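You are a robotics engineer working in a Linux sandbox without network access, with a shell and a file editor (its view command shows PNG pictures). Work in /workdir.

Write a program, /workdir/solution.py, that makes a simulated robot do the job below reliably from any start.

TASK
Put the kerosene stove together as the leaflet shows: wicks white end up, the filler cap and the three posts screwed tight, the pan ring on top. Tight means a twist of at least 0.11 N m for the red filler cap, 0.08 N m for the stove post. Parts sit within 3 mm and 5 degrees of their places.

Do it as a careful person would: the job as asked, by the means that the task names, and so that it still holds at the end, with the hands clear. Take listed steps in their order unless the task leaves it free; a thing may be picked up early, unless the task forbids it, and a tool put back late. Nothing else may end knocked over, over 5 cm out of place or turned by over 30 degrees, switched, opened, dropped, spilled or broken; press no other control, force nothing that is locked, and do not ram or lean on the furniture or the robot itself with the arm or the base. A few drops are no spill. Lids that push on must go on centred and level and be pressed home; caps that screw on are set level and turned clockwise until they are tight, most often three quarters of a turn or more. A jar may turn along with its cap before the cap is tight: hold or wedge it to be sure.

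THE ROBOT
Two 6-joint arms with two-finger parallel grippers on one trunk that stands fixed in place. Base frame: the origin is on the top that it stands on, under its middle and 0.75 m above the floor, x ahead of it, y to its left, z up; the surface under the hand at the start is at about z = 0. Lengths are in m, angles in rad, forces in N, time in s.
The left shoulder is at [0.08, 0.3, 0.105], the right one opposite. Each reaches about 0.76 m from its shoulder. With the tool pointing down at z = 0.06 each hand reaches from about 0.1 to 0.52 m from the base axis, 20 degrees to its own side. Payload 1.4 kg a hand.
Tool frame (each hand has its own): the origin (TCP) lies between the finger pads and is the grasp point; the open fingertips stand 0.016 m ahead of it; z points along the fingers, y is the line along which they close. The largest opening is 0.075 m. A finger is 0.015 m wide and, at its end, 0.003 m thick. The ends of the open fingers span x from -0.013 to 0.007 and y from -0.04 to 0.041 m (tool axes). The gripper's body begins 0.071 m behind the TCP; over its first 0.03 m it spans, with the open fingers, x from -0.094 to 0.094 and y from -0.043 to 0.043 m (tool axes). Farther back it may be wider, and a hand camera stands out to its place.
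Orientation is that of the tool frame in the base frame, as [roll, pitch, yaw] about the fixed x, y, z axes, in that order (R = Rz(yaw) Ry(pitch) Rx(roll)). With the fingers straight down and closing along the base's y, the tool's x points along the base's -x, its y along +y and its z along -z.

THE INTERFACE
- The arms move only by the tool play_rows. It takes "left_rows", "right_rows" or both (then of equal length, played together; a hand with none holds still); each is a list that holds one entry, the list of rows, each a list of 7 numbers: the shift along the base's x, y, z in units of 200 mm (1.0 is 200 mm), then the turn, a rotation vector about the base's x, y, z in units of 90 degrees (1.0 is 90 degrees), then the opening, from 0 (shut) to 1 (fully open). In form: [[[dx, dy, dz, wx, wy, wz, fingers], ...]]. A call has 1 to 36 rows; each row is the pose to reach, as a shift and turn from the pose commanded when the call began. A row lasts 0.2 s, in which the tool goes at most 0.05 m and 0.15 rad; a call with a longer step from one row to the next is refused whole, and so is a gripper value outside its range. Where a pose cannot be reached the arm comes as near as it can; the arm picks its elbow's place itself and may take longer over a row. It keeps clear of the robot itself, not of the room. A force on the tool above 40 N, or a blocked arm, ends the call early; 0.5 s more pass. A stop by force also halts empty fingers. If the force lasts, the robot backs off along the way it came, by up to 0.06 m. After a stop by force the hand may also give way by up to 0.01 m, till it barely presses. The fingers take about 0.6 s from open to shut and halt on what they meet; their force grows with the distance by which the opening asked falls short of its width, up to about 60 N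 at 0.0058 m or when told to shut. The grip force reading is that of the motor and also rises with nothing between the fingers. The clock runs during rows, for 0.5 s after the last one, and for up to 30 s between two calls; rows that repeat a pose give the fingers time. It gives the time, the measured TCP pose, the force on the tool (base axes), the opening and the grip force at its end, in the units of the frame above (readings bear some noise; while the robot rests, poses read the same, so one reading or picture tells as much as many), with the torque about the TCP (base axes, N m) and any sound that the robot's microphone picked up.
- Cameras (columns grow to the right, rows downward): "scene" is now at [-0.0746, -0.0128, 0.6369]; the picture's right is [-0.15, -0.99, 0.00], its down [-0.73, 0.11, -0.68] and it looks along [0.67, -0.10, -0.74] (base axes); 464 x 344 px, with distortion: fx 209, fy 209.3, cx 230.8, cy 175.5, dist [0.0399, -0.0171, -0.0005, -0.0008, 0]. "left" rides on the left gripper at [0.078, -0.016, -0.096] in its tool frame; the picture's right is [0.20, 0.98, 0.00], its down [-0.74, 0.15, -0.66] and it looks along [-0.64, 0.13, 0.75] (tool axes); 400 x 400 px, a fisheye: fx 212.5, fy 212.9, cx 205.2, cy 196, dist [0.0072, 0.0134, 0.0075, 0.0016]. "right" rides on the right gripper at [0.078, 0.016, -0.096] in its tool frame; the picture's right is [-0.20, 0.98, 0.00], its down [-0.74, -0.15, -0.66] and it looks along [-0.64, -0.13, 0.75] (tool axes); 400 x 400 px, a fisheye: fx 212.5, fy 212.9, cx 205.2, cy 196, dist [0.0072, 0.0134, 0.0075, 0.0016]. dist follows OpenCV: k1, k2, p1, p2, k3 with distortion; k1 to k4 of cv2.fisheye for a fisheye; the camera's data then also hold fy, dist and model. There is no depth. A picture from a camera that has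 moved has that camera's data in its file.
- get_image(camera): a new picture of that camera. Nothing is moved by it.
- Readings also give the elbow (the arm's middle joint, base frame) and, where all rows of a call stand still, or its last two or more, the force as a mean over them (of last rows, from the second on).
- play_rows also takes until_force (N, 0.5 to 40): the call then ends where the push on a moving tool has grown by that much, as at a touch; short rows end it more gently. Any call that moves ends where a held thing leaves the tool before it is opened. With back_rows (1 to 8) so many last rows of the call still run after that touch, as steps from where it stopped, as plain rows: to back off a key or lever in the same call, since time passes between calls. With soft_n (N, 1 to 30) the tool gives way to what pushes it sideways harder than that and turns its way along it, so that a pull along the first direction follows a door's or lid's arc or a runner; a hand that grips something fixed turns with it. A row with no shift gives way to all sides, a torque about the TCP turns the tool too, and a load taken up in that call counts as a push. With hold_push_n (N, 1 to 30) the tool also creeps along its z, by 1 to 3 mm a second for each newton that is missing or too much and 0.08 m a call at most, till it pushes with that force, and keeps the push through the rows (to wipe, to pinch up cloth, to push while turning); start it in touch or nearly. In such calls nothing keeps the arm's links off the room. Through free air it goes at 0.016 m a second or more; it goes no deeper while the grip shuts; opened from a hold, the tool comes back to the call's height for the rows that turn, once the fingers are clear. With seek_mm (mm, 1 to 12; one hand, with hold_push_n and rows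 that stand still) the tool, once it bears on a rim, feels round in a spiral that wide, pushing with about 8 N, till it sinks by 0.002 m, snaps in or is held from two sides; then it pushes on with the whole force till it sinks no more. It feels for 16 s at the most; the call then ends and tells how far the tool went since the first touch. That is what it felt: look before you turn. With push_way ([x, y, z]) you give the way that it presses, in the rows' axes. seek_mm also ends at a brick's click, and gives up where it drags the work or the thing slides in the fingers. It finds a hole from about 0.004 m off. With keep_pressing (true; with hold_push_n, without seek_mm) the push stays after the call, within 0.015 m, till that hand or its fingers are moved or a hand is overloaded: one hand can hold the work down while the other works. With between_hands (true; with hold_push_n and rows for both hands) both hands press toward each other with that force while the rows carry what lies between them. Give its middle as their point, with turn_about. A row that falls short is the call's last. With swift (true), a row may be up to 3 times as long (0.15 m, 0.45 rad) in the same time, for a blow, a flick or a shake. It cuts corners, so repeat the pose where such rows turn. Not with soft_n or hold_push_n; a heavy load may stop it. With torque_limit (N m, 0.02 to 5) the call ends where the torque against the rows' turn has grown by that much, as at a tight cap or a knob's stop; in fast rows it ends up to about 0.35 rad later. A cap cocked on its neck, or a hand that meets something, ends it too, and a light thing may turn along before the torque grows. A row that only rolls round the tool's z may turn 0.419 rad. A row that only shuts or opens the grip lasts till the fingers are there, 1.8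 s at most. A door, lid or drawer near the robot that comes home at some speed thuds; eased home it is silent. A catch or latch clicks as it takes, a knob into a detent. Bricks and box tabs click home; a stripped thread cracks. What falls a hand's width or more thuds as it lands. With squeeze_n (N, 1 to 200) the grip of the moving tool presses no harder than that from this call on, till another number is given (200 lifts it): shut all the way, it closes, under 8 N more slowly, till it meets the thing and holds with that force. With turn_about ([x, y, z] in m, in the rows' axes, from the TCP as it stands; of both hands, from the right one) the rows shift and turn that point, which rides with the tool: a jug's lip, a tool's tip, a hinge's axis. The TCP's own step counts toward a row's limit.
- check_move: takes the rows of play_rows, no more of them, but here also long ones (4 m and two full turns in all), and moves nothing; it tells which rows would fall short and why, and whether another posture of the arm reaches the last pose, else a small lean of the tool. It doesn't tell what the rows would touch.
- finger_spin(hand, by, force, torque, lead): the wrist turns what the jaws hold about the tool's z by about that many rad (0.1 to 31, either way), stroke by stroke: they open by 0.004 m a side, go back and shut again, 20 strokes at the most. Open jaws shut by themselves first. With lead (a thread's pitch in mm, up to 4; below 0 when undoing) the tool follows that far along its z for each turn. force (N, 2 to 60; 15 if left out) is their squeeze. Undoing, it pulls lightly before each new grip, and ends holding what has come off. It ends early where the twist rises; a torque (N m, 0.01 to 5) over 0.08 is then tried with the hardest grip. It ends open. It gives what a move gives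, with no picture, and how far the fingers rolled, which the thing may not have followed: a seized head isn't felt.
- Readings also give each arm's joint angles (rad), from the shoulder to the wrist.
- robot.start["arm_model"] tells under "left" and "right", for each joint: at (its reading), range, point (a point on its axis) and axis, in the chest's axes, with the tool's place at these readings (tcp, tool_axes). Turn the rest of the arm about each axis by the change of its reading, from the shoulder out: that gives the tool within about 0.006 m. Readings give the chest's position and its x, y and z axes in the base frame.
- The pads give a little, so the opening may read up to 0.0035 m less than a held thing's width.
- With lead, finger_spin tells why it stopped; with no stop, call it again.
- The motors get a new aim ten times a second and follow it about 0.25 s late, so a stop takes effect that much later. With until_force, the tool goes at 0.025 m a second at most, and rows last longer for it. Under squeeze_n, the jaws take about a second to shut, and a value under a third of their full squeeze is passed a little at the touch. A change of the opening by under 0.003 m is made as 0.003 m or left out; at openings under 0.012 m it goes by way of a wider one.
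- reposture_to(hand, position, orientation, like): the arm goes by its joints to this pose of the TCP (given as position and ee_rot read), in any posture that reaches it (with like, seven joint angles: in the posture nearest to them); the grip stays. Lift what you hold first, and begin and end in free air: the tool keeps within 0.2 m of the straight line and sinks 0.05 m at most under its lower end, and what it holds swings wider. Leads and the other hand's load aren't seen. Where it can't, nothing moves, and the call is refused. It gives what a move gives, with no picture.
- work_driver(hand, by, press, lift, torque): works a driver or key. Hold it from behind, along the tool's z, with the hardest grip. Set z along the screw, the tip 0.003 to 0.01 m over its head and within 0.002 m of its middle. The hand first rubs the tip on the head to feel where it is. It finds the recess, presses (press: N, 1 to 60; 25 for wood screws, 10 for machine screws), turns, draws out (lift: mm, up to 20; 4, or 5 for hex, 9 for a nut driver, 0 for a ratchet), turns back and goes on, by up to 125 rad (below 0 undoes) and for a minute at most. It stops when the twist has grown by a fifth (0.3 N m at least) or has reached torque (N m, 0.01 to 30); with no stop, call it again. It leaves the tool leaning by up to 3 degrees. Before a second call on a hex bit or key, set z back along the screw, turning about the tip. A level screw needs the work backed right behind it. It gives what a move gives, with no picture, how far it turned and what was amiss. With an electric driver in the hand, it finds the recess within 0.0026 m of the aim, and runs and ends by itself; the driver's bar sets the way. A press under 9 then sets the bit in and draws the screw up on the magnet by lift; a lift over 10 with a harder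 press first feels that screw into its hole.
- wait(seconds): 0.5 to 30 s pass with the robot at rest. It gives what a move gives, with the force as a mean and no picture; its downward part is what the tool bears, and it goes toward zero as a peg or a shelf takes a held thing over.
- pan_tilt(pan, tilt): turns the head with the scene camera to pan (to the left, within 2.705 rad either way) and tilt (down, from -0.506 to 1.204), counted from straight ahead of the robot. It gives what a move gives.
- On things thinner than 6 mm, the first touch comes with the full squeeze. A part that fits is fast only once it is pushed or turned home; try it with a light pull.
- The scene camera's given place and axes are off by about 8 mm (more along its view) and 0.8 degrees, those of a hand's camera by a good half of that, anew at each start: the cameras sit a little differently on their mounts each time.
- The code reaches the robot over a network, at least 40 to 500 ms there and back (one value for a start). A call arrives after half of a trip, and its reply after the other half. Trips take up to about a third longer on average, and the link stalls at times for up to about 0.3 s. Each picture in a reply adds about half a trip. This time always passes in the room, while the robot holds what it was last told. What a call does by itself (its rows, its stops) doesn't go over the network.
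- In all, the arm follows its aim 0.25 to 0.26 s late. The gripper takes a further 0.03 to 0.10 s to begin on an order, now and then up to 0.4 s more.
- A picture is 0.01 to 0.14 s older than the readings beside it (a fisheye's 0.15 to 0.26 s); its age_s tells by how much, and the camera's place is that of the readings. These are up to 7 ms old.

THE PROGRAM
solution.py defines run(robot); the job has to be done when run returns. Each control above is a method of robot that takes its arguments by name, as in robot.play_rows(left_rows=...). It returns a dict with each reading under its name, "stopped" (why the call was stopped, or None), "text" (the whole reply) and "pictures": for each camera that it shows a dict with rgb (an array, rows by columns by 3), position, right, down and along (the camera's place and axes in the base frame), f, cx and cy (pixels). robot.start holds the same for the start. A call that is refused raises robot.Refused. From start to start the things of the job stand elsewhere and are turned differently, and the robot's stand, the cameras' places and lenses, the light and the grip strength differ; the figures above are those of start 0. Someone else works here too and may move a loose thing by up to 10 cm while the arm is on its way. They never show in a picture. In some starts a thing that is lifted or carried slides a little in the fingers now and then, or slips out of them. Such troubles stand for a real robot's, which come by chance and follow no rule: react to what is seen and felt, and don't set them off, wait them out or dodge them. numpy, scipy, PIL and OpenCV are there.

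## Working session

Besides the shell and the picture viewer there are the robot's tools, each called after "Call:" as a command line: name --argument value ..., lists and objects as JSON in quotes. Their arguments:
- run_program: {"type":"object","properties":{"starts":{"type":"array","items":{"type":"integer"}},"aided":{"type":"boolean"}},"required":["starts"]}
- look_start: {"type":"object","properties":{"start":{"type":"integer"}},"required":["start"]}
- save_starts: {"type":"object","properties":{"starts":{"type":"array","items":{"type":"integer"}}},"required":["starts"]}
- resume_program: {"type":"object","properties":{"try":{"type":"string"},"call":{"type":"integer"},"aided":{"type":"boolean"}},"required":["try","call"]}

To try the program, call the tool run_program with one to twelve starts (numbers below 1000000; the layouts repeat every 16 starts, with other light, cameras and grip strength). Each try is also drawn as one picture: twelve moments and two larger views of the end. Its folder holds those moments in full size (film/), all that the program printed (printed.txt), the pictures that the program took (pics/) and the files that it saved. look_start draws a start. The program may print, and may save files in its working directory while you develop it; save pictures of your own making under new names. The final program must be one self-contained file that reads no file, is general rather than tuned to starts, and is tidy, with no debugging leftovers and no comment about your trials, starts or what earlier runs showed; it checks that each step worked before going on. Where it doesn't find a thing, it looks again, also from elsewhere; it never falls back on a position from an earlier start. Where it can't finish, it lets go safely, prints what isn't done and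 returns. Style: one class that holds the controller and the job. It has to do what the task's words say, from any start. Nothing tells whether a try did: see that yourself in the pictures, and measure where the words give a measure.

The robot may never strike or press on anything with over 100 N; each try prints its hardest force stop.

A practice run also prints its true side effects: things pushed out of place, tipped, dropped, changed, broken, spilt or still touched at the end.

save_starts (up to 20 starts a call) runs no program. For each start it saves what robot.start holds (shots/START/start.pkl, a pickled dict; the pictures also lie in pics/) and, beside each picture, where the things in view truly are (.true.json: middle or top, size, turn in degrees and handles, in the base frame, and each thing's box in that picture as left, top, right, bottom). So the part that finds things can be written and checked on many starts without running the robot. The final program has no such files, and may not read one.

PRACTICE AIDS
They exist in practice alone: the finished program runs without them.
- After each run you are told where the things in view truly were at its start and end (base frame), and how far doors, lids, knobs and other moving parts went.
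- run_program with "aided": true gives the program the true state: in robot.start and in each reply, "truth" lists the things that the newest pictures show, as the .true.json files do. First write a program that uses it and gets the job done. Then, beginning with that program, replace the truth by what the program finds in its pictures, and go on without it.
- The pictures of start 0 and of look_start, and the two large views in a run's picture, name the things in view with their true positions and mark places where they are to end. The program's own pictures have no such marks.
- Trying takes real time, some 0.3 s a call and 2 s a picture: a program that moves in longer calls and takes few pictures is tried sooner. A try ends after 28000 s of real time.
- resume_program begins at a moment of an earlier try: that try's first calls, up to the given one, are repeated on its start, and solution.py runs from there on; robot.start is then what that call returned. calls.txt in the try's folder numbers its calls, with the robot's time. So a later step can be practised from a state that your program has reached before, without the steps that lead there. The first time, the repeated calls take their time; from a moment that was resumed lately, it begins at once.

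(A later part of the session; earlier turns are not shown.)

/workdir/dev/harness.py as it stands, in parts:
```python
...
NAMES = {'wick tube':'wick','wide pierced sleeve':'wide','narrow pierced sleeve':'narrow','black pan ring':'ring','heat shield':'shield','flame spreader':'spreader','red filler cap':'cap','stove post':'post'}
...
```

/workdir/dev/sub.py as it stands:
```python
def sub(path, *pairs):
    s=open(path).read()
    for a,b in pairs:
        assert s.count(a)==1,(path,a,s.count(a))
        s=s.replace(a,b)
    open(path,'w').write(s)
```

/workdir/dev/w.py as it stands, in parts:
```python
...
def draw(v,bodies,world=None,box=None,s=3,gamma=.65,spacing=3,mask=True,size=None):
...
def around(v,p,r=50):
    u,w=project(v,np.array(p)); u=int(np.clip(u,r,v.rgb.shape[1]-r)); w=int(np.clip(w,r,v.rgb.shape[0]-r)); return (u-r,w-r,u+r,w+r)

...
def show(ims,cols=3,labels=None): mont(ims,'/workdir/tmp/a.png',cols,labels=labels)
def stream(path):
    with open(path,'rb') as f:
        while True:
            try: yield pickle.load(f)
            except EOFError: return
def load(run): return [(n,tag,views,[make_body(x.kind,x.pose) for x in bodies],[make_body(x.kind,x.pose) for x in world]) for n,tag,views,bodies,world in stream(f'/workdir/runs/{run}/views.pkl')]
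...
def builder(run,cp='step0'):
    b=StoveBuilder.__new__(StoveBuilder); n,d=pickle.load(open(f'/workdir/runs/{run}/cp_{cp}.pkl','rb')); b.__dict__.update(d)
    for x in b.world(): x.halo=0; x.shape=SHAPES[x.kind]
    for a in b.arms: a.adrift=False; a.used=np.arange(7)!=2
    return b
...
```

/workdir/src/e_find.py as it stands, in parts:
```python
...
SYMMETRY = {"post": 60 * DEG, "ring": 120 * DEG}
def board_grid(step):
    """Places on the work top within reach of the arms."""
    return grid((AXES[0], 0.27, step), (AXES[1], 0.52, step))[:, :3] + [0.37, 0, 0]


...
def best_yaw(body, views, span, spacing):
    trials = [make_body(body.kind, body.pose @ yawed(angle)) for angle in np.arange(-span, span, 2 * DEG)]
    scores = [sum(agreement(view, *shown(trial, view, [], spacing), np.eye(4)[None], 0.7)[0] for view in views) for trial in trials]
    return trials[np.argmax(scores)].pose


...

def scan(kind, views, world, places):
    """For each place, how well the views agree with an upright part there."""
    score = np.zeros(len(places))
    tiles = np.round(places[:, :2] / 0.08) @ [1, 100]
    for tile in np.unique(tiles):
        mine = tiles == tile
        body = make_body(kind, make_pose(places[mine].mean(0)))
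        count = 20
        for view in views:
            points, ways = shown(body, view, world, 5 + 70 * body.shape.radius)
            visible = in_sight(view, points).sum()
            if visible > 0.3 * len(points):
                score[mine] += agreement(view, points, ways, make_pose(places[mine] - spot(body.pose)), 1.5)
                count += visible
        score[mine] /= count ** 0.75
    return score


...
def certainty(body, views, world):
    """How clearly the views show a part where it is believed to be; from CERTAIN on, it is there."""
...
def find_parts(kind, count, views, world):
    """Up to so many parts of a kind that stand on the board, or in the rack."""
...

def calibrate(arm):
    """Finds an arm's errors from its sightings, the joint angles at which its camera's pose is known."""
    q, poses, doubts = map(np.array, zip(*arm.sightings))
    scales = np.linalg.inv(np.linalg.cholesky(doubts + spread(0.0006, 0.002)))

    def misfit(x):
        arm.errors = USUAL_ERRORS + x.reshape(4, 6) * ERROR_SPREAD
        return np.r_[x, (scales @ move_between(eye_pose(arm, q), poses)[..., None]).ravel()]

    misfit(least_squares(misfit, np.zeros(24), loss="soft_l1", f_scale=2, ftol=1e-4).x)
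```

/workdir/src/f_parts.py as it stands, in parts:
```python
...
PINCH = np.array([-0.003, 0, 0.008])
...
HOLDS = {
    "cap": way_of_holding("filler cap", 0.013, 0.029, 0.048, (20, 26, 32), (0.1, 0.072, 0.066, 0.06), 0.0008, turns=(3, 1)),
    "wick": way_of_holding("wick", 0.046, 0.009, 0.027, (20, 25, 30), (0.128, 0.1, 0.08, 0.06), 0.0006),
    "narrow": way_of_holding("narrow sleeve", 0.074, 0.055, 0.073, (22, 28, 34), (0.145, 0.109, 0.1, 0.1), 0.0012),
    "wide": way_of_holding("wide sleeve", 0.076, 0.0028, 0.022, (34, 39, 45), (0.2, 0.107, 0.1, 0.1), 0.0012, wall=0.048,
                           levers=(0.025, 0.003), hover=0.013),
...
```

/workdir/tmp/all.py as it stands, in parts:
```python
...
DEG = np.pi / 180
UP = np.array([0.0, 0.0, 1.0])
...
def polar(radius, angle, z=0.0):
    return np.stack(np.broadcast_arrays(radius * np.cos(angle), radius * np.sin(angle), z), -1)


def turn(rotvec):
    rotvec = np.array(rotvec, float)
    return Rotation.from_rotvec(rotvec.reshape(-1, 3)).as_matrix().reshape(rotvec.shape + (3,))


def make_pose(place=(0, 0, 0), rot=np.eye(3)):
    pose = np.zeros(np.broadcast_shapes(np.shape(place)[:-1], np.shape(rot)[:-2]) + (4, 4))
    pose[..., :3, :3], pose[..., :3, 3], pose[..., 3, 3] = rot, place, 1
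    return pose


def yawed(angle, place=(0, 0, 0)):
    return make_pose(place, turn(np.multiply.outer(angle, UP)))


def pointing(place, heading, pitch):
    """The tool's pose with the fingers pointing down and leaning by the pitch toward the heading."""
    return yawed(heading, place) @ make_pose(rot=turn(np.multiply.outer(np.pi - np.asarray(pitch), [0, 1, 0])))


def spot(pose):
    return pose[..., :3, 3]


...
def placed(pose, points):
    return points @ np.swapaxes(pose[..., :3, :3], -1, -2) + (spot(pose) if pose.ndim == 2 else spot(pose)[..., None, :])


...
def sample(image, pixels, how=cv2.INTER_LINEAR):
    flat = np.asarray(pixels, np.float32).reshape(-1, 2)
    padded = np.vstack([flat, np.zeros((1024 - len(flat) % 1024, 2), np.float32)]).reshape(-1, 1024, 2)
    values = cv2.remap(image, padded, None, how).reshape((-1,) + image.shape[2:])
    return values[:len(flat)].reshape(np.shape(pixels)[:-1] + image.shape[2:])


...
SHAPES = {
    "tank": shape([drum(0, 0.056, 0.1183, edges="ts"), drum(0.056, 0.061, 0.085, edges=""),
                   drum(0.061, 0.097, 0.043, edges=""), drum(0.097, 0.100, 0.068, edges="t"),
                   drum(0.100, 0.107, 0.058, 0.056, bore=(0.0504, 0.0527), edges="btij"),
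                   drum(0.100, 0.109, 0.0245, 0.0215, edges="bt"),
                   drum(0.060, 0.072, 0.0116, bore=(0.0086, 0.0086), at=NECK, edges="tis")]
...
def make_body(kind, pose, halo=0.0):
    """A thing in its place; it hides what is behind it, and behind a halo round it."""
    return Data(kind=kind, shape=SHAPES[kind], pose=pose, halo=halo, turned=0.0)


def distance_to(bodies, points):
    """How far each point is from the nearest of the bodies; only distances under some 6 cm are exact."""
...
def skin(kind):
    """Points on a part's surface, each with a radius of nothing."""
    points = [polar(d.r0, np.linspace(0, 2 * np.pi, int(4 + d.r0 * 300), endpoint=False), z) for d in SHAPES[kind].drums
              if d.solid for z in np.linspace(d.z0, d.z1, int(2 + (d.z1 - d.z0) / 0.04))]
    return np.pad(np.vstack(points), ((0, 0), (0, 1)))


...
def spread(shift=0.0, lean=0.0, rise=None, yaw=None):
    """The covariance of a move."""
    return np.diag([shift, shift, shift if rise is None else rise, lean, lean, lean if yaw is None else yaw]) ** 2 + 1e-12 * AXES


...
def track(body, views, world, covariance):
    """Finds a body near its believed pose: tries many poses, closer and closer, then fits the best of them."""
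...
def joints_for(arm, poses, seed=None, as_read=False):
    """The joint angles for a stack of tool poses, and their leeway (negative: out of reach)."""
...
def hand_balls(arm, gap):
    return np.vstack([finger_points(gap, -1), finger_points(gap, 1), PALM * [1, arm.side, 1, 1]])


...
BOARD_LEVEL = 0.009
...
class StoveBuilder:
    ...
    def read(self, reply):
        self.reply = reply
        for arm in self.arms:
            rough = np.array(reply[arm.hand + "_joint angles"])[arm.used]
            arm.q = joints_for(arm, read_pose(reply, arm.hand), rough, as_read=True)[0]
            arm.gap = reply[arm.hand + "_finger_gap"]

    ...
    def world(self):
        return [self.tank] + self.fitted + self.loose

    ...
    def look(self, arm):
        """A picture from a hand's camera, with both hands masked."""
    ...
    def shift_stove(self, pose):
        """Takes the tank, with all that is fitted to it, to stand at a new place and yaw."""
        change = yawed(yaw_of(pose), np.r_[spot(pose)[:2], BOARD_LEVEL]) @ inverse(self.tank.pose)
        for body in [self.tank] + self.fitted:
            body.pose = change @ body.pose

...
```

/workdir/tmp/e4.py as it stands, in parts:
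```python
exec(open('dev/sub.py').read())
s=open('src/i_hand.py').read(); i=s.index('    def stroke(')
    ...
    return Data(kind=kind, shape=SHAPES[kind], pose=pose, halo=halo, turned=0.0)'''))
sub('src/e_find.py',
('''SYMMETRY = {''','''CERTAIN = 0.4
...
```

```bash
cd /workdir && cat > dev/g32.py <<'EOF'
exec(open('/workdir/dev/w.py').read())
b=builder('016_start52','step13'); kind=sys.argv[1]; hold=HOLDS[kind]; H=SHAPES[kind].height; R=SHAPES[kind].radius
b.loose=[x for x in b.loose if x.kind!=kind]; rng=np.random.default_rng(0); out=[]
def ease(arm,frames,heights,grip,gap,body):
    P=frames[:,None]@make_pose(np.outer(heights,UP))@grip
    q,margin=joints_for(arm,P); room=np.full(margin.shape,-1.); room[margin>0]=b.room(arm,q[margin>0],hand_balls(arm,gap),body)
    room,margin,roll=room.min(-1),margin.min(-1),np.abs(q[...,5]).max(-1)
    return (np.minimum(room / 0.015, 1) + 2 * np.minimum(room / 0.004 - 1, 0) - 0.1 * roll ** 2+ np.minimum(margin, 0.3) + 4 * np.minimum(margin - 0.2, 0) + 20 * np.minimum(margin - 0.08, 0))
turns=yawed(np.arange(36)*10*DEG)
while len(out)<30:
    c=np.r_[rng.uniform(.25,.55),rng.uniform(.0,.42),BOARD_LEVEL+R]; h=rng.uniform(0,np.pi)
    body=make_body(kind,yawed(h,c)@make_pose(rot=turn([0,np.pi/2,0]))@make_pose(-H/2*UP))
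    if distance_to(b.world(),placed(body.pose,skin(kind)[:,:3])).min()<0: continue
    res=[]
    for pitches in (hold.pitches,np.array([10,25,60])*DEG):
        best=(-99,)
        for arm in b.arms:
          for flip in ((0,1) if hold.wall else (0,)):
            pose=body.pose@(make_pose(H*UP,turn([np.pi,0,0])) if flip else np.eye(4))
            for p in pitches:
                for side in ((-1,1) if hold.wall else (0,)):
                    grip=pointing([0,side*hold.wall,hold.height],0.,p)@make_pose(-PINCH)
                    s=ease(arm,pose@turns,(0,.03),grip,hold.opening,body); best=max(best,(s.max(),arm.hand,round(p/DEG),side,round(np.arccos(-(pose@turns[s.argmax()]@grip)[2,2])/DEG)))
        res.append(best)
    out.append([r[0] for r in res]); print(c[:2].round(2),round(h/DEG),[(round(r[0],1),)+r[1:] for r in res])
out=np.array(out); print((out>-.5).mean(0),(out.max(1)>-.5).mean())
EOF
python3 dev/g32.py shield 2>&1 | tail -31 | cut -c1-120
```

```text
[0.44 0.11] 7 [(0.7, 'left', 42, 1, 77), (0.8, 'left', 60, 1, 73)]
[0.43 0.31] 98 [(1.3, 'left', 42, 1, 70), (1.2, 'left', 60, -1, 41)]
[0.53 0.34] 0 [(0.9, 'left', 46, 1, 90), (0.8, 'left', 25, 1, 86)]
[0.51 0.01] 131 [(1.2, 'right', 46, -1, 57), (1.1, 'right', 60, 1, 56)]
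[0.43 0.16] 179 [(1.0, 'right', 42, -1, 77), (1.0, 'right', 10, -1, 88)]
[0.54 0.29] 117 [(1.0, 'left', 42, -1, 83), (1.3, 'left', 60, -1, 56)]
[0.46 0.16] 24 [(1.0, 'left', 42, 1, 77), (1.0, 'left', 25, 1, 86)]
[0.47 0.22] 56 [(1.0, 'left', 46, 1, 90), (1.3, 'left', 60, 1, 56)]
[0.4  0.37] 168 [(0.0, 'left', 50, -1, 67), (0.8, 'right', 60, -1, 99)]
[0.43 0.14] 70 [(1.3, 'left', 42, 1, 55), (1.2, 'left', 60, 1, 41)]
[0.52 0.1 ] 112 [(1.1, 'right', 42, 1, 77), (1.1, 'right', 25, -1, 65)]
[0.49 0.1 ] 9 [(1.0, 'left', 42, 1, 83), (1.0, 'left', 60, 1, 81)]
[0.42 0.13] 121 [(0.7, 'left', 42, -1, 70), (1.1, 'right', 60, -1, 81)]
[0.31 0.4 ] 66 [(1.2, 'right', 46, 1, 97), (1.3, 'right', 10, 1, 98)]
[0.38 0.4 ] 90 [(1.2, 'left', 50, 1, 54), (1.3, 'left', 60, 1, 56)]
[0.38 0.26] 179 [(1.1, 'right', 42, -1, 90), (1.1, 'right', 25, -1, 90)]
[0.53 0.19] 136 [(1.0, 'left', 42, -1, 83), (1.0, 'left', 25, -1, 86)]
[0.4  0.22] 141 [(1.0, 'right', 50, -1, 90), (1.1, 'right', 60, -1, 81)]
[0.53 0.05] 131 [(1.2, 'right', 50, -1, 54), (1.2, 'right', 60, -1, 41)]
[0.53 0.41] 3 [(0.9, 'left', 46, -1, 83), (1.0, 'left', 60, -1, 90)]
[0.51 0.41] 172 [(0.8, 'left', 50, -1, 82), (1.0, 'left', 25, 1, 90)]
[0.29 0.41] 160 [(1.1, 'left', 42, -1, 59), (1.2, 'left', 25, -1, 71)]
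[0.5 0.2] 42 [(1.0, 'left', 42, 1, 83), (1.0, 'left', 60, 1, 73)]
[0.49 0.39] 48 [(0.9, 'left', 42, 1, 77), (1.0, 'left', 10, 1, 88)]
[0.41 0.19] 168 [(1.1, 'right', 42, -1, 90), (1.1, 'right', 25, -1, 90)]
[0.48 0.22] 167 [(1.1, 'right', 42, -1, 90), (1.1, 'right', 25, -1, 90)]
[0.35 0.18] 174 [(1.0, 'right', 42, -1, 77), (1.1, 'right', 25, -1, 90)]
[0.42 0.11] 44 [(1.3, 'left', 50, -1, 67), (1.3, 'left', 60, 1, 56)]
[0.52 0.09] 22 [(1.0, 'left', 50, 1, 82), (1.0, 'left', 60, 1, 81)]
[0.49 0.24] 52 [(1.1, 'left', 42, 1, 83), (1.3, 'left', 60, 1, 56)]
[1. 1.] 1.0
```

```bash
cd /workdir && cat > dev/g33.py <<'EOF'
exec(open('/workdir/dev/w.py').read())
def search_views(run,cp,since,upto=1e9):
    b=builder(run,cp); out=[]; S=stream(f'/workdir/runs/{run}/log.pkl'); next(S); T=None
    for a in b.arms: a.bias=np.eye(4); a.held=None
    for n,name,kw,o in S:
        if n>upto: break
        if 'left_position' in o and n>=since-3: b.read(o)
        if name=='get_image' and kw['camera']!='scene' and n>=since:
            for p in o['pictures'].values(): p['rgb']=cv2.imdecode(p['rgb'],1)
            b.robot=Data(get_image=lambda camera:o); out.append(b.look(b.arms[kw['camera']=='right'])); T=(T or [])+(o.get('truth') or [])
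    return b,out,T
def cases():
    b,V,T=search_views('015_start41','step13',607,620); b.shift_stove(yawed(.8*DEG,[.3051,-.0109,0])); yield '41',b,V[:7],T
    for d in sorted(glob.glob('/workdir/runs/*/cp_dropped.pkl')):
        run=d.split('/')[-2]; n=pickle.load(open(d,'rb'))[0]; b,V,T=search_views(run,'dropped',n+2); yield run,b,V,T
if __name__=='__main__':
    ims=[]
    for name,b,V,T in cases():
        t=[t for t in T if t['name']=='heat shield'][-1]; print(name,len(V),t['centre'],t['tilt'])
        if name[:3] in('020','021','019'):
            V=sorted(V,key=lambda v:np.linalg.norm(spot(v.pose)-t['centre']))
            ims+=[draw(v,[],box=around(v,t['centre'],75),s=2,gamma=.8) for v in V[:3]]
    show(ims,3)
EOF
python3 dev/g33.py 2>&1 | tail -31 | cut -c1-120
```

```text
41 7 [0.41, 0.149, 0.082] 34
017_start52 7 [0.329, -0.049, 0.16] 5
018_start52 7 [0.411, 0.186, 0.056] 0
019_start52 7 [0.432, 0.133, 0.056] 0
020_start52 7 [0.513, 0.175, 0.071] 90
021_start52 7 [0.482, 0.231, 0.056] 180
```

View /workdir/tmp/a.png

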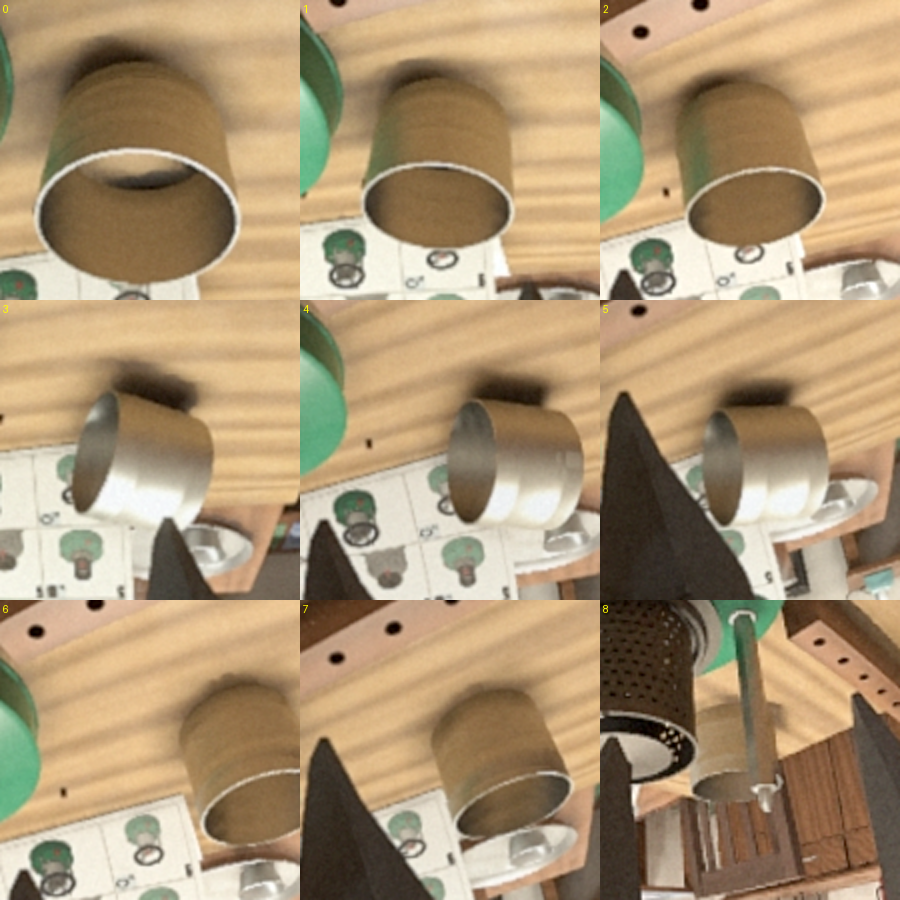

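```bash
cd /workdir && python3 - <<'EOF'
exec(open('dev/sub.py').read())
sub('src/e_find.py',
('''def scan(kind, views, world, places):
    """For each place, how well the views agree with an upright part there."""
    score = np.zeros(len(places))
    tiles = np.round(places[:, :2] / 0.08) @ [1, 100]
''','''def scan(kind, views, world, places, rot=np.eye(3), blur=1.5):
    """For each place, how well the views agree with a part there that is upright, or turned as given."""
    score = np.zeros(len(places))
    tiles = np.round(places[:, :2] / (0.053 * blur)) @ [1, 100]
'''),
("make_pose(places[mine].mean(0)))","make_pose(places[mine].mean(0), rot))"),
("make_pose(places[mine] - spot(body.pose)), 1.5)","make_pose(places[mine] - spot(body.pose)), blur)"),
('''def calibrate(arm):''','''def find_fallen(kind, views, world, place):
    """The likeliest parts of a kind that lie on the board, or lean on something, near a place."""
    shape, guesses = SHAPES[kind], []
    middles = board_grid(0.008)
    middles = middles[np.linalg.norm(middles - place * [1, 1, 0], axis=1) < 0.3]
    for lean, count in ((15, 8), (30, 15), (45, 20), (90, 28)):
        for rot in turn(polar(lean * DEG, np.arange(count) * 2 * np.pi / count)):
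            places = (middles - rot[:, 2] * shape.height / 2) * [1, 1, 0] + (BOARD_LEVEL - (skin(kind)[:, :3] @ rot[2]).min()) * UP
            score = scan(kind, views, world, places, rot, 2.5)
            guesses.append((score.max(), make_body(kind, make_pose(places[score.argmax()], rot))))
    bodies = [body for _, body in sorted(guesses, key=lambda guess: -guess[0])[:6]]
    for body in bodies:
        track(body, views, world, spread(0.006, 0.1, yaw=0.1))
        if kind in SYMMETRY:
            body.pose = best_yaw(body, views, SYMMETRY[kind] / 2, 3)
        track(body, views, world, spread(0.002, 0.03))
    return bodies


def calibrate(arm):'''))
EOF
cat > dev/g34.py <<'EOF'
__name__='x'; exec(open('/workdir/dev/g33.py').read())
ims=[]
for name,b,V,T in cases():
    if not any(name.startswith(a) for a in sys.argv[2].split(',')): continue
    kind='shield' if len(b.fitted)==13 else 'ring'; b.loose=[x for x in b.loose if x.kind!=kind]; V=V[:int(sys.argv[1])]
    t=[t for t in T if NAMES.get(t['name'])==kind][-1]; tk=[t for t in T if t['name']=='stove tank'][-1]; c=np.array(t['centre'])+np.r_[spot(b.tank.pose)[:2]-tk['centre'][:2],0]; print(name,kind,len(V),c,t['tilt'])
    t0=time.time(); U=find_parts(kind,1,V,b.world()); t1=time.time(); F=find_fallen(kind,V,b.world(),np.r_[.35,.05*np.sign(c[1]),0]); print('  time %.0f %.0f'%(t1-t0,time.time()-t1))
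    for tag,x in [('up',x) for x in U]+[('fall',x) for x in F]: print('  ',tag,'cert %.2f'%certainty(x,V,b.world()),((placed(x.pose,x.shape.height/2*UP)-c)*1000).round(),'tilt %.0f'%(np.arccos(x.pose[2,2])/DEG))
    x=max(U+F,key=lambda x:certainty(x,V,b.world())); V=sorted(V,key=lambda v:np.linalg.norm(spot(v.pose)-c)); ims+=[draw(v,[x],b.world()+[x],box=around(v,c,75),s=2,gamma=.8) for v in V[:3]]
show(ims,3)
EOF
python3 dev/g34.py 4 41,020,021 2>&1 | tail -31 | cut -c1-120
```

```text
41 shield 4 [0.3941 0.1411 0.082 ] 34
  time 2 32
   fall cert 0.73 [-1. -1.  0.] tilt 34
   fall cert 0.30 [-106. -169.  -18.] tilt 13
   fall cert 0.42 [ -89. -187.   11.] tilt 24
   fall cert 0.21 [-182.  -71.  -14.] tilt 17
   fall cert 0.29 [-128. -162.  -16.] tilt 94
   fall cert 0.53 [  31. -271.  -16.] tilt 90
020_start52 shield 4 [0.5248 0.164  0.071 ] 90
  time 2 31
   fall cert 0.30 [-234.  -17.   -5.] tilt 86
   fall cert 0.25 [-292. -230.   -7.] tilt 104
   fall cert 0.29 [-234.  -15.   -6.] tilt 90
   fall cert 0.39 [-287. -205.  -28.] tilt 100
   fall cert 0.22 [-282. -243.    4.] tilt 28
   fall cert 0.22 [-172. -397.    9.] tilt 32
021_start52 shield 4 [0.4933 0.22   0.056 ] 180
  time 1 30
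   up cert 0.47 [ 8. -4.  0.] tilt 0
   fall cert 0.26 [-202.  -72.   11.] tilt 87
   fall cert 0.23 [-140. -456.   27.] tilt 31
   fall cert 0.28 [-262. -289.   15.] tilt 103
   fall cert 0.21 [-250. -299.   21.] tilt 29
   fall cert 0.40 [-246. -317.  -44.] tilt 110
   fall cert 0.30 [-183. -263.   30.] tilt 44
```

```bash
cd /workdir && python3 - <<'EOF'
exec(open('dev/sub.py').read())
sub('src/e_find.py',
('''    shape, guesses = SHAPES[kind], []
    middles = board_grid(0.008)
    middles = middles[np.linalg.norm(middles - place * [1, 1, 0], axis=1) < 0.3]
    for lean, count in ((15, 8), (30, 15), (45, 20), (90, 28)):
        for rot in turn(polar(lean * DEG, np.arange(count) * 2 * np.pi / count)):
            places = (middles - rot[:, 2] * shape.height / 2) * [1, 1, 0] + (BOARD_LEVEL - (skin(kind)[:, :3] @ rot[2]).min()) * UP
            score''','''    spots, guesses = board_grid(0.008), []
    spots = spots[np.linalg.norm(spots - place * [1, 1, 0], axis=1) < 0.35]
    for lean, count in ((15, 8), (30, 15), (45, 20), (90, 28)):
        for rot in turn(polar(lean * DEG, np.arange(count) * 2 * np.pi / count)):
            points = skin(kind)[::5, :3] @ rot.T
            places = spots + (BOARD_LEVEL - points[:, 2].min()) * UP
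            gaps = distance_to(world[:1], (places[:, None] + points).reshape(-1, 3)).reshape(len(places), -1).min(1)
            places = places[(gaps > -0.008) & (gaps < (0.008 if lean < 90 else 2))]
            score'''))
EOF
python3 dev/g34.py 7 41,020,021 2>&1 | tail -31 | cut -c1-120
```

```text
41 shield 7 [0.3941 0.1411 0.082 ] 34
  time 3 35
   fall cert 0.73 [-0. -0. -0.] tilt 34
   fall cert 0.13 [ 118. -217.  -14.] tilt 100
   fall cert 0.51 [  49. -295.  -17.] tilt 90
   fall cert 0.73 [-0. -0. -0.] tilt 34
   fall cert 0.19 [  16. -270.  -17.] tilt 32
   fall cert 0.16 [ 107. -206.  -29.] tilt 96
020_start52 shield 7 [0.5248 0.164  0.071 ] 90
  time 3 35
   fall cert 0.59 [ 7. -7. -0.] tilt 90
   fall cert 0.36 [-13.  -8.   1.] tilt 98
   fall cert 0.59 [ 9. -7. -1.] tilt 89
   fall cert 0.18 [-233.  -15.   -5.] tilt 90
   fall cert 0.33 [-23.  -6.   1.] tilt 93
   fall cert 0.21 [-158. -400.    2.] tilt 31
021_start52 shield 7 [0.4933 0.22   0.056 ] 180
  time 2 36
   up cert 0.51 [ 8. -5.  0.] tilt 0
   fall cert 0.16 [-124. -451.    7.] tilt 35
   fall cert 0.20 [-204.  -66.   13.] tilt 92
   fall cert 0.20 [-109. -490.   -4.] tilt 45
   fall cert 0.33 [-254. -455.  -22.] tilt 103
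   fall cert 0.20 [-203.  -69.   11.] tilt 91
   fall cert 0.32 [-258. -460.   -5.] tilt 77
```

```bash
cd /workdir && python3 - <<'EOF'
exec(open('dev/sub.py').read())
s=open('src/e_find.py').read(); i=s.index('def find_fallen'); j=s.index('def calibrate')
s=s[:i]+'''def relief(world):
    """A map of the height of all things, with a pixel for every 2 mm, centred on the robot."""
    heights = np.full((800, 800), BOARD_LEVEL, np.float32)
    for body in world:
        for x, y, _, top, outer, bore in body.shape.solids.T:
            middle = placed(body.pose, np.array([x, y, top]))
            reach = np.hypot(*(np.indices(heights.shape)[::-1] - 400) * 0.002 - middle[:2, None, None])
            heights[(reach < outer + 0.002) & (reach > bore - 0.002) & (heights < middle[2])] = middle[2]
    return heights


def find_fallen(kind, views, world, place):
    """The likeliest poses of a large part that has fallen near a place, and lies on the board or on other things."""
    heights, spots, guesses = relief(world), board_grid(0.008), []
    spots = spots[np.linalg.norm(spots - place * [1, 1, 0], axis=1) < 0.35]
    for lean, count in ((0, 1), (15, 8), (30, 15), (45, 20), (90, 28)):
        for rot in turn(polar(lean * DEG, np.arange(count) * 2 * np.pi / count)):
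            points = spots[:, None] + skin(kind)[:, :3] @ rot.T
            places = spots + np.outer((sample(heights, points[..., :2] / 0.002 + 400, cv2.INTER_NEAREST) - points[..., 2]).max(1), UP)
            score = scan(kind, views, world, places, rot, 2.5)
            guesses.append((score.max(), make_body(kind, make_pose(places[score.argmax()], rot))))
    bodies = [body for _, body in sorted(guesses, key=lambda guess: -guess[0])[:6]]
    for body in bodies:
        track(body, views, world, spread(0.006, 0.1))
        if kind in SYMMETRY:
            body.pose = best_yaw(body, views, SYMMETRY[kind] / 2, 3)
        track(body, views, world, spread(0.002, 0.03))
    return bodies


'''+s[j:]
open('src/e_find.py','w').write(s)
EOF
python3 dev/g34.py 7 41,020,017 2>&1 | tail -31 | cut -c1-120
```

```text
41 shield 7 [0.3941 0.1411 0.082 ] 34
  time 3 57
   fall cert 0.73 [-0. -0. -0.] tilt 34
   fall cert 0.11 [-155. -308.   27.] tilt 96
   fall cert 0.73 [-0. -1. -0.] tilt 34
   fall cert 0.50 [  39. -288.  -13.] tilt 88
   fall cert 0.12 [ 124. -221.  -16.] tilt 102
   fall cert 0.24 [-147.  -80.   44.] tilt 122
017_start52 shield 7 [ 0.3412 -0.0609  0.16  ] 5
  time 3 59
   fall cert 0.25 [  52. -255.  -96.] tilt 102
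   fall cert 0.24 [  25. -262.  -82.] tilt 51
   fall cert 0.26 [  52. -255.  -96.] tilt 102
   fall cert 0.35 [-102. -174. -126.] tilt 103
   fall cert 0.21 [  32. -170. -101.] tilt 33
   fall cert 0.30 [  46. -267.  -85.] tilt 24
020_start52 shield 7 [0.5248 0.164  0.071 ] 90
  time 3 57
   fall cert 0.59 [ 7. -7. -0.] tilt 90
   fall cert 0.36 [-13.  -8.   1.] tilt 98
   fall cert 0.59 [ 9. -7. -1.] tilt 89
   fall cert 0.34 [-23.  -6.   1.] tilt 93
   fall cert 0.28 [-11.   6.  -0.] tilt 17
   fall cert 0.32 [ 7. -3. -2.] tilt 11
```

```bash
cd /workdir && ls && wc -l src/*.py && cat build.sh && cat src/a_geom.py src/b_shapes.py
```

```text
build.sh
dev
old
pics
runs
shots
solution.py
src
start0
tmp
  154 src/a_geom.py
   79 src/b_shapes.py
  189 src/c_fit.py
  149 src/d_arm.py
  170 src/e_find.py
   45 src/f_parts.py
  198 src/g_move.py
  160 src/h_look.py
  187 src/i_hand.py
  120 src/j_job.py
 1451 total
#!/bin/sh
# build.sh [experiment file]: joins src/ into solution.py, with the dev harness if an experiment is named
cd /workdir
if [ -n "$1" ]; then cat src/[a-z]_*.py dev/harness.py "$1" > solution.py; else cat src/[a-z]_*.py > solution.py; fi
python3 -m py_compile solution.py && rm -rf __pycache__
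"""Assembles the kerosene stove in the leaflet's order, guided by outlines matched in the cameras' pictures."""
from types import SimpleNamespace as Data

import cv2
import numpy as np
from scipy.linalg import block_diag
from scipy.optimize import least_squares
from scipy.spatial.distance import cdist
from scipy.spatial.transform import Rotation

DEG = np.pi / 180
UP = np.array([0.0, 0.0, 1.0])
AXES = np.eye(6)


# Poses are 4 x 4 matrices. A move is a shift followed by a rotation vector, both in the base's axes.

def unit(v):
    return v / (np.linalg.norm(v, axis=-1, keepdims=True) + 1e-12)


def polar(radius, angle, z=0.0):
    return np.stack(np.broadcast_arrays(radius * np.cos(angle), radius * np.sin(angle), z), -1)


def turn(rotvec):
    rotvec = np.array(rotvec, float)
    return Rotation.from_rotvec(rotvec.reshape(-1, 3)).as_matrix().reshape(rotvec.shape + (3,))


def make_pose(place=(0, 0, 0), rot=np.eye(3)):
    pose = np.zeros(np.broadcast_shapes(np.shape(place)[:-1], np.shape(rot)[:-2]) + (4, 4))
    pose[..., :3, :3], pose[..., :3, 3], pose[..., 3, 3] = rot, place, 1
    return pose


def yawed(angle, place=(0, 0, 0)):
    return make_pose(place, turn(np.multiply.outer(angle, UP)))


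def pointing(place, heading, pitch):
    """The tool's pose with the fingers pointing down and leaning by the pitch toward the heading."""
    return yawed(heading, place) @ make_pose(rot=turn(np.multiply.outer(np.pi - np.asarray(pitch), [0, 1, 0])))


def spot(pose):
    return pose[..., :3, 3]


def yaw_of(pose):
    return np.arctan2(pose[..., 1, 0], pose[..., 0, 0])


def inverse(pose):
    return np.linalg.inv(pose)


def placed(pose, points):
    return points @ np.swapaxes(pose[..., :3, :3], -1, -2) + (spot(pose) if pose.ndim == 2 else spot(pose)[..., None, :])


def within(pose, points):
    return (points - spot(pose)) @ pose[:3, :3]


def moved(pose, move):
    move = np.asarray(move, float)
    return make_pose(spot(pose) + move[..., :3], turn(move[..., 3:]) @ pose[..., :3, :3])


def raised(pose, height):
    return moved(pose, np.multiply.outer(height, AXES[2]))


def move_between(start, end):
    rot = end[..., :3, :3] @ np.swapaxes(start[..., :3, :3], -1, -2)
    rotvec = Rotation.from_matrix(rot.reshape(-1, 3, 3)).as_rotvec().reshape(rot.shape[:-1])
    return np.concatenate([spot(end) - spot(start), rotvec], -1)


def grid(*axes):
    """All sums of steps along the given axes; each is (a move, half range, step)."""
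    moves = np.zeros((1, 6))
    for way, span, step in axes:
        n = int(round(span / step))
        moves = (moves[:, None] + np.outer(np.arange(-n, n + 1) * step, way)).reshape(-1, 6)
    return moves


# Pictures

def camera_pose(picture):
    axes = np.array([picture["right"], picture["down"], picture["along"]], float).T
    return make_pose(picture["position"], Rotation.from_matrix(axes).as_matrix())


def make_view(picture):
    """A picture with its camera's pose, and maps of its edges (grain), its brass and what the robot leaves free."""
    rgb = np.asarray(picture["rgb"], np.float32)
    view = Data(pose=camera_pose(picture), rgb=rgb, smooth=cv2.GaussianBlur(rgb, (0, 0), 0.6),
                focal=np.array([picture["f"], picture["fy"]]), centre=np.array([picture["cx"], picture["cy"]]),
                dist=np.array(picture["dist"]), fisheye=picture["model"] == "fisheye")
    soft = np.sqrt(cv2.GaussianBlur(rgb, (0, 0), 0.8) + 8) * 20
    gx, gy = cv2.Sobel(soft, cv2.CV_32F, 1, 0) / 8, cv2.Sobel(soft, cv2.CV_32F, 0, 1) / 8
    xx, yy, xy = (gx * gx).sum(2), (gy * gy).sum(2), (gx * gy).sum(2)
    view.grain = np.dstack([xx - yy, 2 * xy]) / (xx + yy + 40)[..., None]
    yellow, blue = view.smooth[..., :2].min(2), view.smooth[..., 2]
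    view.brass = np.clip(((yellow - blue) / (yellow + blue + 10) - 0.2) / 0.3, 0, 1)
    view.free = np.zeros(rgb.shape[:2], np.uint8)
    view.free[3:-3, 3:-3] = 1
    if view.fisheye:
        v, u = np.indices(view.free.shape)
        view.free[np.hypot(u - view.centre[0], v - view.centre[1]) > 1.07 * view.focal[0]] = 0
    return view


def to_pixels(view, local):
    k = view.dist
    if view.fisheye:
        r = np.hypot(local[..., 0], local[..., 1]) + 1e-12
        t = np.minimum(np.arctan2(r, local[..., 2]), 1.7)
        s = t * t
        flat = local[..., :2] * (t * (1 + s * (k[0] + s * (k[1] + s * (k[2] + s * k[3])))) / r)[..., None]
    else:
        depth = np.maximum(local[..., 2], 0.45 * np.hypot(local[..., 0], local[..., 1]) + 1e-6)
        x, y = local[..., 0] / depth, local[..., 1] / depth
        s = x * x + y * y
        g = 1 + s * (k[0] + s * (k[1] + s * k[4]))
        flat = np.stack([x * g + 2 * k[2] * x * y + k[3] * (s + 2 * x * x),
                         y * g + k[2] * (s + 2 * y * y) + 2 * k[3] * x * y], -1)
    return flat * view.focal + view.centre


def project(view, points):
    return to_pixels(view, within(view.pose, points))


def sample(image, pixels, how=cv2.INTER_LINEAR):
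    flat = np.asarray(pixels, np.float32).reshape(-1, 2)
    padded = np.vstack([flat, np.zeros((1024 - len(flat) % 1024, 2), np.float32)]).reshape(-1, 1024, 2)
    values = cv2.remap(image, padded, None, how).reshape((-1,) + image.shape[2:])
    return values[:len(flat)].reshape(np.shape(pixels)[:-1] + image.shape[2:])


def in_sight(view, points):
    return sample(view.free, project(view, points), cv2.INTER_NEAREST) > 0


def cover(view, corners):
    """Marks what a convex piece of the robot hides in a picture."""
    local = within(view.pose, corners)
    local = local[unit(local)[:, 2] > 0.2]
    if len(local) > 2:
        cv2.fillConvexPoly(view.free, cv2.convexHull(np.round(to_pixels(view, local)).astype(np.int32)), 0)


# The parts. Each frame has its origin under the middle of the part and its z along the part's axis.

def drum(z0, z1, r0, r1=None, bore=(0, 0), at=(0, 0), edges="bts", solid=True):
    """An upright cone or tube; edges names those that show: bottom, top, sides, inner top (i), inner bottom (j)."""
    return Data(x=at[0], y=at[1], z0=z0, z1=z1, r0=r0, r1=r1 or r0, bore0=bore[0], bore1=bore[1], edges=edges, solid=solid)


def shape(drums, lines=()):
    solids = [[d.x, d.y, d.z0, d.z1, min(d.r0, d.r1), max(d.bore0, d.bore1) or -1] for d in drums if d.solid]
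    return Data(drums=drums, lines=lines, solids=np.array(solids).T,
                height=max(d.z1 for d in drums), radius=max(d.r0 for d in drums))


def fin_lines(angle):
    corners = [(0.045, 0.022), (0.104, 0.022), (0.104, 0.003)]
    side = polar(0.002, angle + np.pi / 2)
    return [(polar(a[0], angle, a[1]) + s * side, polar(b[0], angle, b[1]) + s * side)
            for a, b in zip(corners, corners[1:]) for s in (-1, 1)]


WICK_HOLES = polar(0.0365, np.arange(6) * 60 * DEG, 0.100)
STUDS = polar(0.090, np.arange(3) * 120 * DEG, 0.0636)
NECK = polar(0.097, np.pi, 0.072)
LEVER = polar(np.linspace(0.073, 0.112, 5), -60 * DEG, 0.077)
FINS = np.array([60, 180, 300]) * DEG
HEXAGON = polar(0.00866, np.arange(7) * 60 * DEG)
SHAPES = {
    "tank": shape([drum(0, 0.056, 0.1183, edges="ts"), drum(0.056, 0.061, 0.085, edges=""),
                   drum(0.061, 0.097, 0.043, edges=""), drum(0.097, 0.100, 0.068, edges="t"),
                   drum(0.100, 0.107, 0.058, 0.056, bore=(0.0504, 0.0527), edges="btij"),
                   drum(0.100, 0.109, 0.0245, 0.0215, edges="bt"),
                   drum(0.060, 0.072, 0.0116, bore=(0.0086, 0.0086), at=NECK, edges="tis")]
                  + [drum(0.099, 0.100, 0.0056, at=p, edges="t", solid=False) for p in WICK_HOLES]
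                  + [drum(0.060, 0.0636, 0.010, at=p, edges="t") for p in STUDS]
                  + [drum(0.0636, 0.0765, 0.003, at=p, edges="ts") for p in STUDS]
                  + [drum(0.070, 0.084, 0.006, at=p, edges="") for p in LEVER]),
    "cap": shape([drum(0, 0.016, 0.015, 0.0147)]),
    "wick": shape([drum(0, 0.052, 0.0047, edges="bs"), drum(0.052, 0.060, 0.0042, edges="ts")]),
    "narrow": shape([drum(0, 0.0845, 0.0265, bore=(0.0253, 0.0253), edges="si"), drum(0, 0.0845, 0.0274, edges="bt", solid=False)]),
    "wide": shape([drum(0, 0.0846, 0.048, bore=(0.047, 0.047), edges="si"), drum(0, 0.0846, 0.0489, edges="bt", solid=False)]),
    "shield": shape([drum(0, 0.094, 0.0618, bore=(0.0592, 0.0592), edges="btsi")]),
    "spreader": shape([drum(0, 0.008, 0.024, edges=""), drum(0.008, 0.010, 0.0308, edges="t"),
                       drum(0.013, 0.025, 0.0068)]),
    "post": shape([drum(0, 0.138, 0.0075, edges=""), drum(0.138, 0.152, 0.0035, edges="s")],
                  [(corner, corner + 0.138 * UP) for corner in HEXAGON[:6]]
                  + [(a + z * UP, b + z * UP) for a, b in zip(HEXAGON, HEXAGON[1:]) for z in (0, 0.138)]),
    "ring": shape([drum(0, 0.003, 0.1043, bore=(0.0747, 0.0747), edges="t"), drum(0, 0.003, 0.0747, edges="t", solid=False)]
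                  + [drum(0, 0.003, 0.0042, at=p, edges="t", solid=False) for p in STUDS],
                  [line for angle in FINS for line in fin_lines(angle)]),
    "rack": shape([drum(0, 0.049, 0.022, edges="")]),
}


def make_body(kind, pose, halo=0.0):
    """A thing in its place; it hides what is behind it, and behind a halo round it."""
    return Data(kind=kind, shape=SHAPES[kind], pose=pose, halo=halo, turned=0.0)


def distance_to(bodies, points):
    """How far each point is from the nearest of the bodies; only distances under some 6 cm are exact."""
    least = np.full(len(points), 1.0)
    for body in bodies:
        local = within(body.pose, points)
        near = (np.hypot(local[:, 0], local[:, 1]) < body.shape.radius + 0.08) & (local[:, 2] < body.shape.height + 0.08)
        x, y, z0, z1, outer, bore = body.shape.solids[:, :, None]
        r, z = np.hypot(local[near, 0] - x, local[near, 1] - y), local[near, 2]
        a, b = np.maximum(r - outer, bore - r), np.maximum(z - z1, z0 - z)
        gap = np.hypot(np.maximum(a, 0), np.maximum(b, 0)) + np.minimum(np.maximum(a, b), 0)
        least[near] = np.minimum(least[near], gap.min(0))
    return least


def skin(kind):
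    """Points on a part's surface, each with a radius of nothing."""
    points = [polar(d.r0, np.linspace(0, 2 * np.pi, int(4 + d.r0 * 300), endpoint=False), z) for d in SHAPES[kind].drums
              if d.solid for z in np.linspace(d.z0, d.z1, int(2 + (d.z1 - d.z0) / 0.04))]
    return np.pad(np.vstack(points), ((0, 0), (0, 1)))
```

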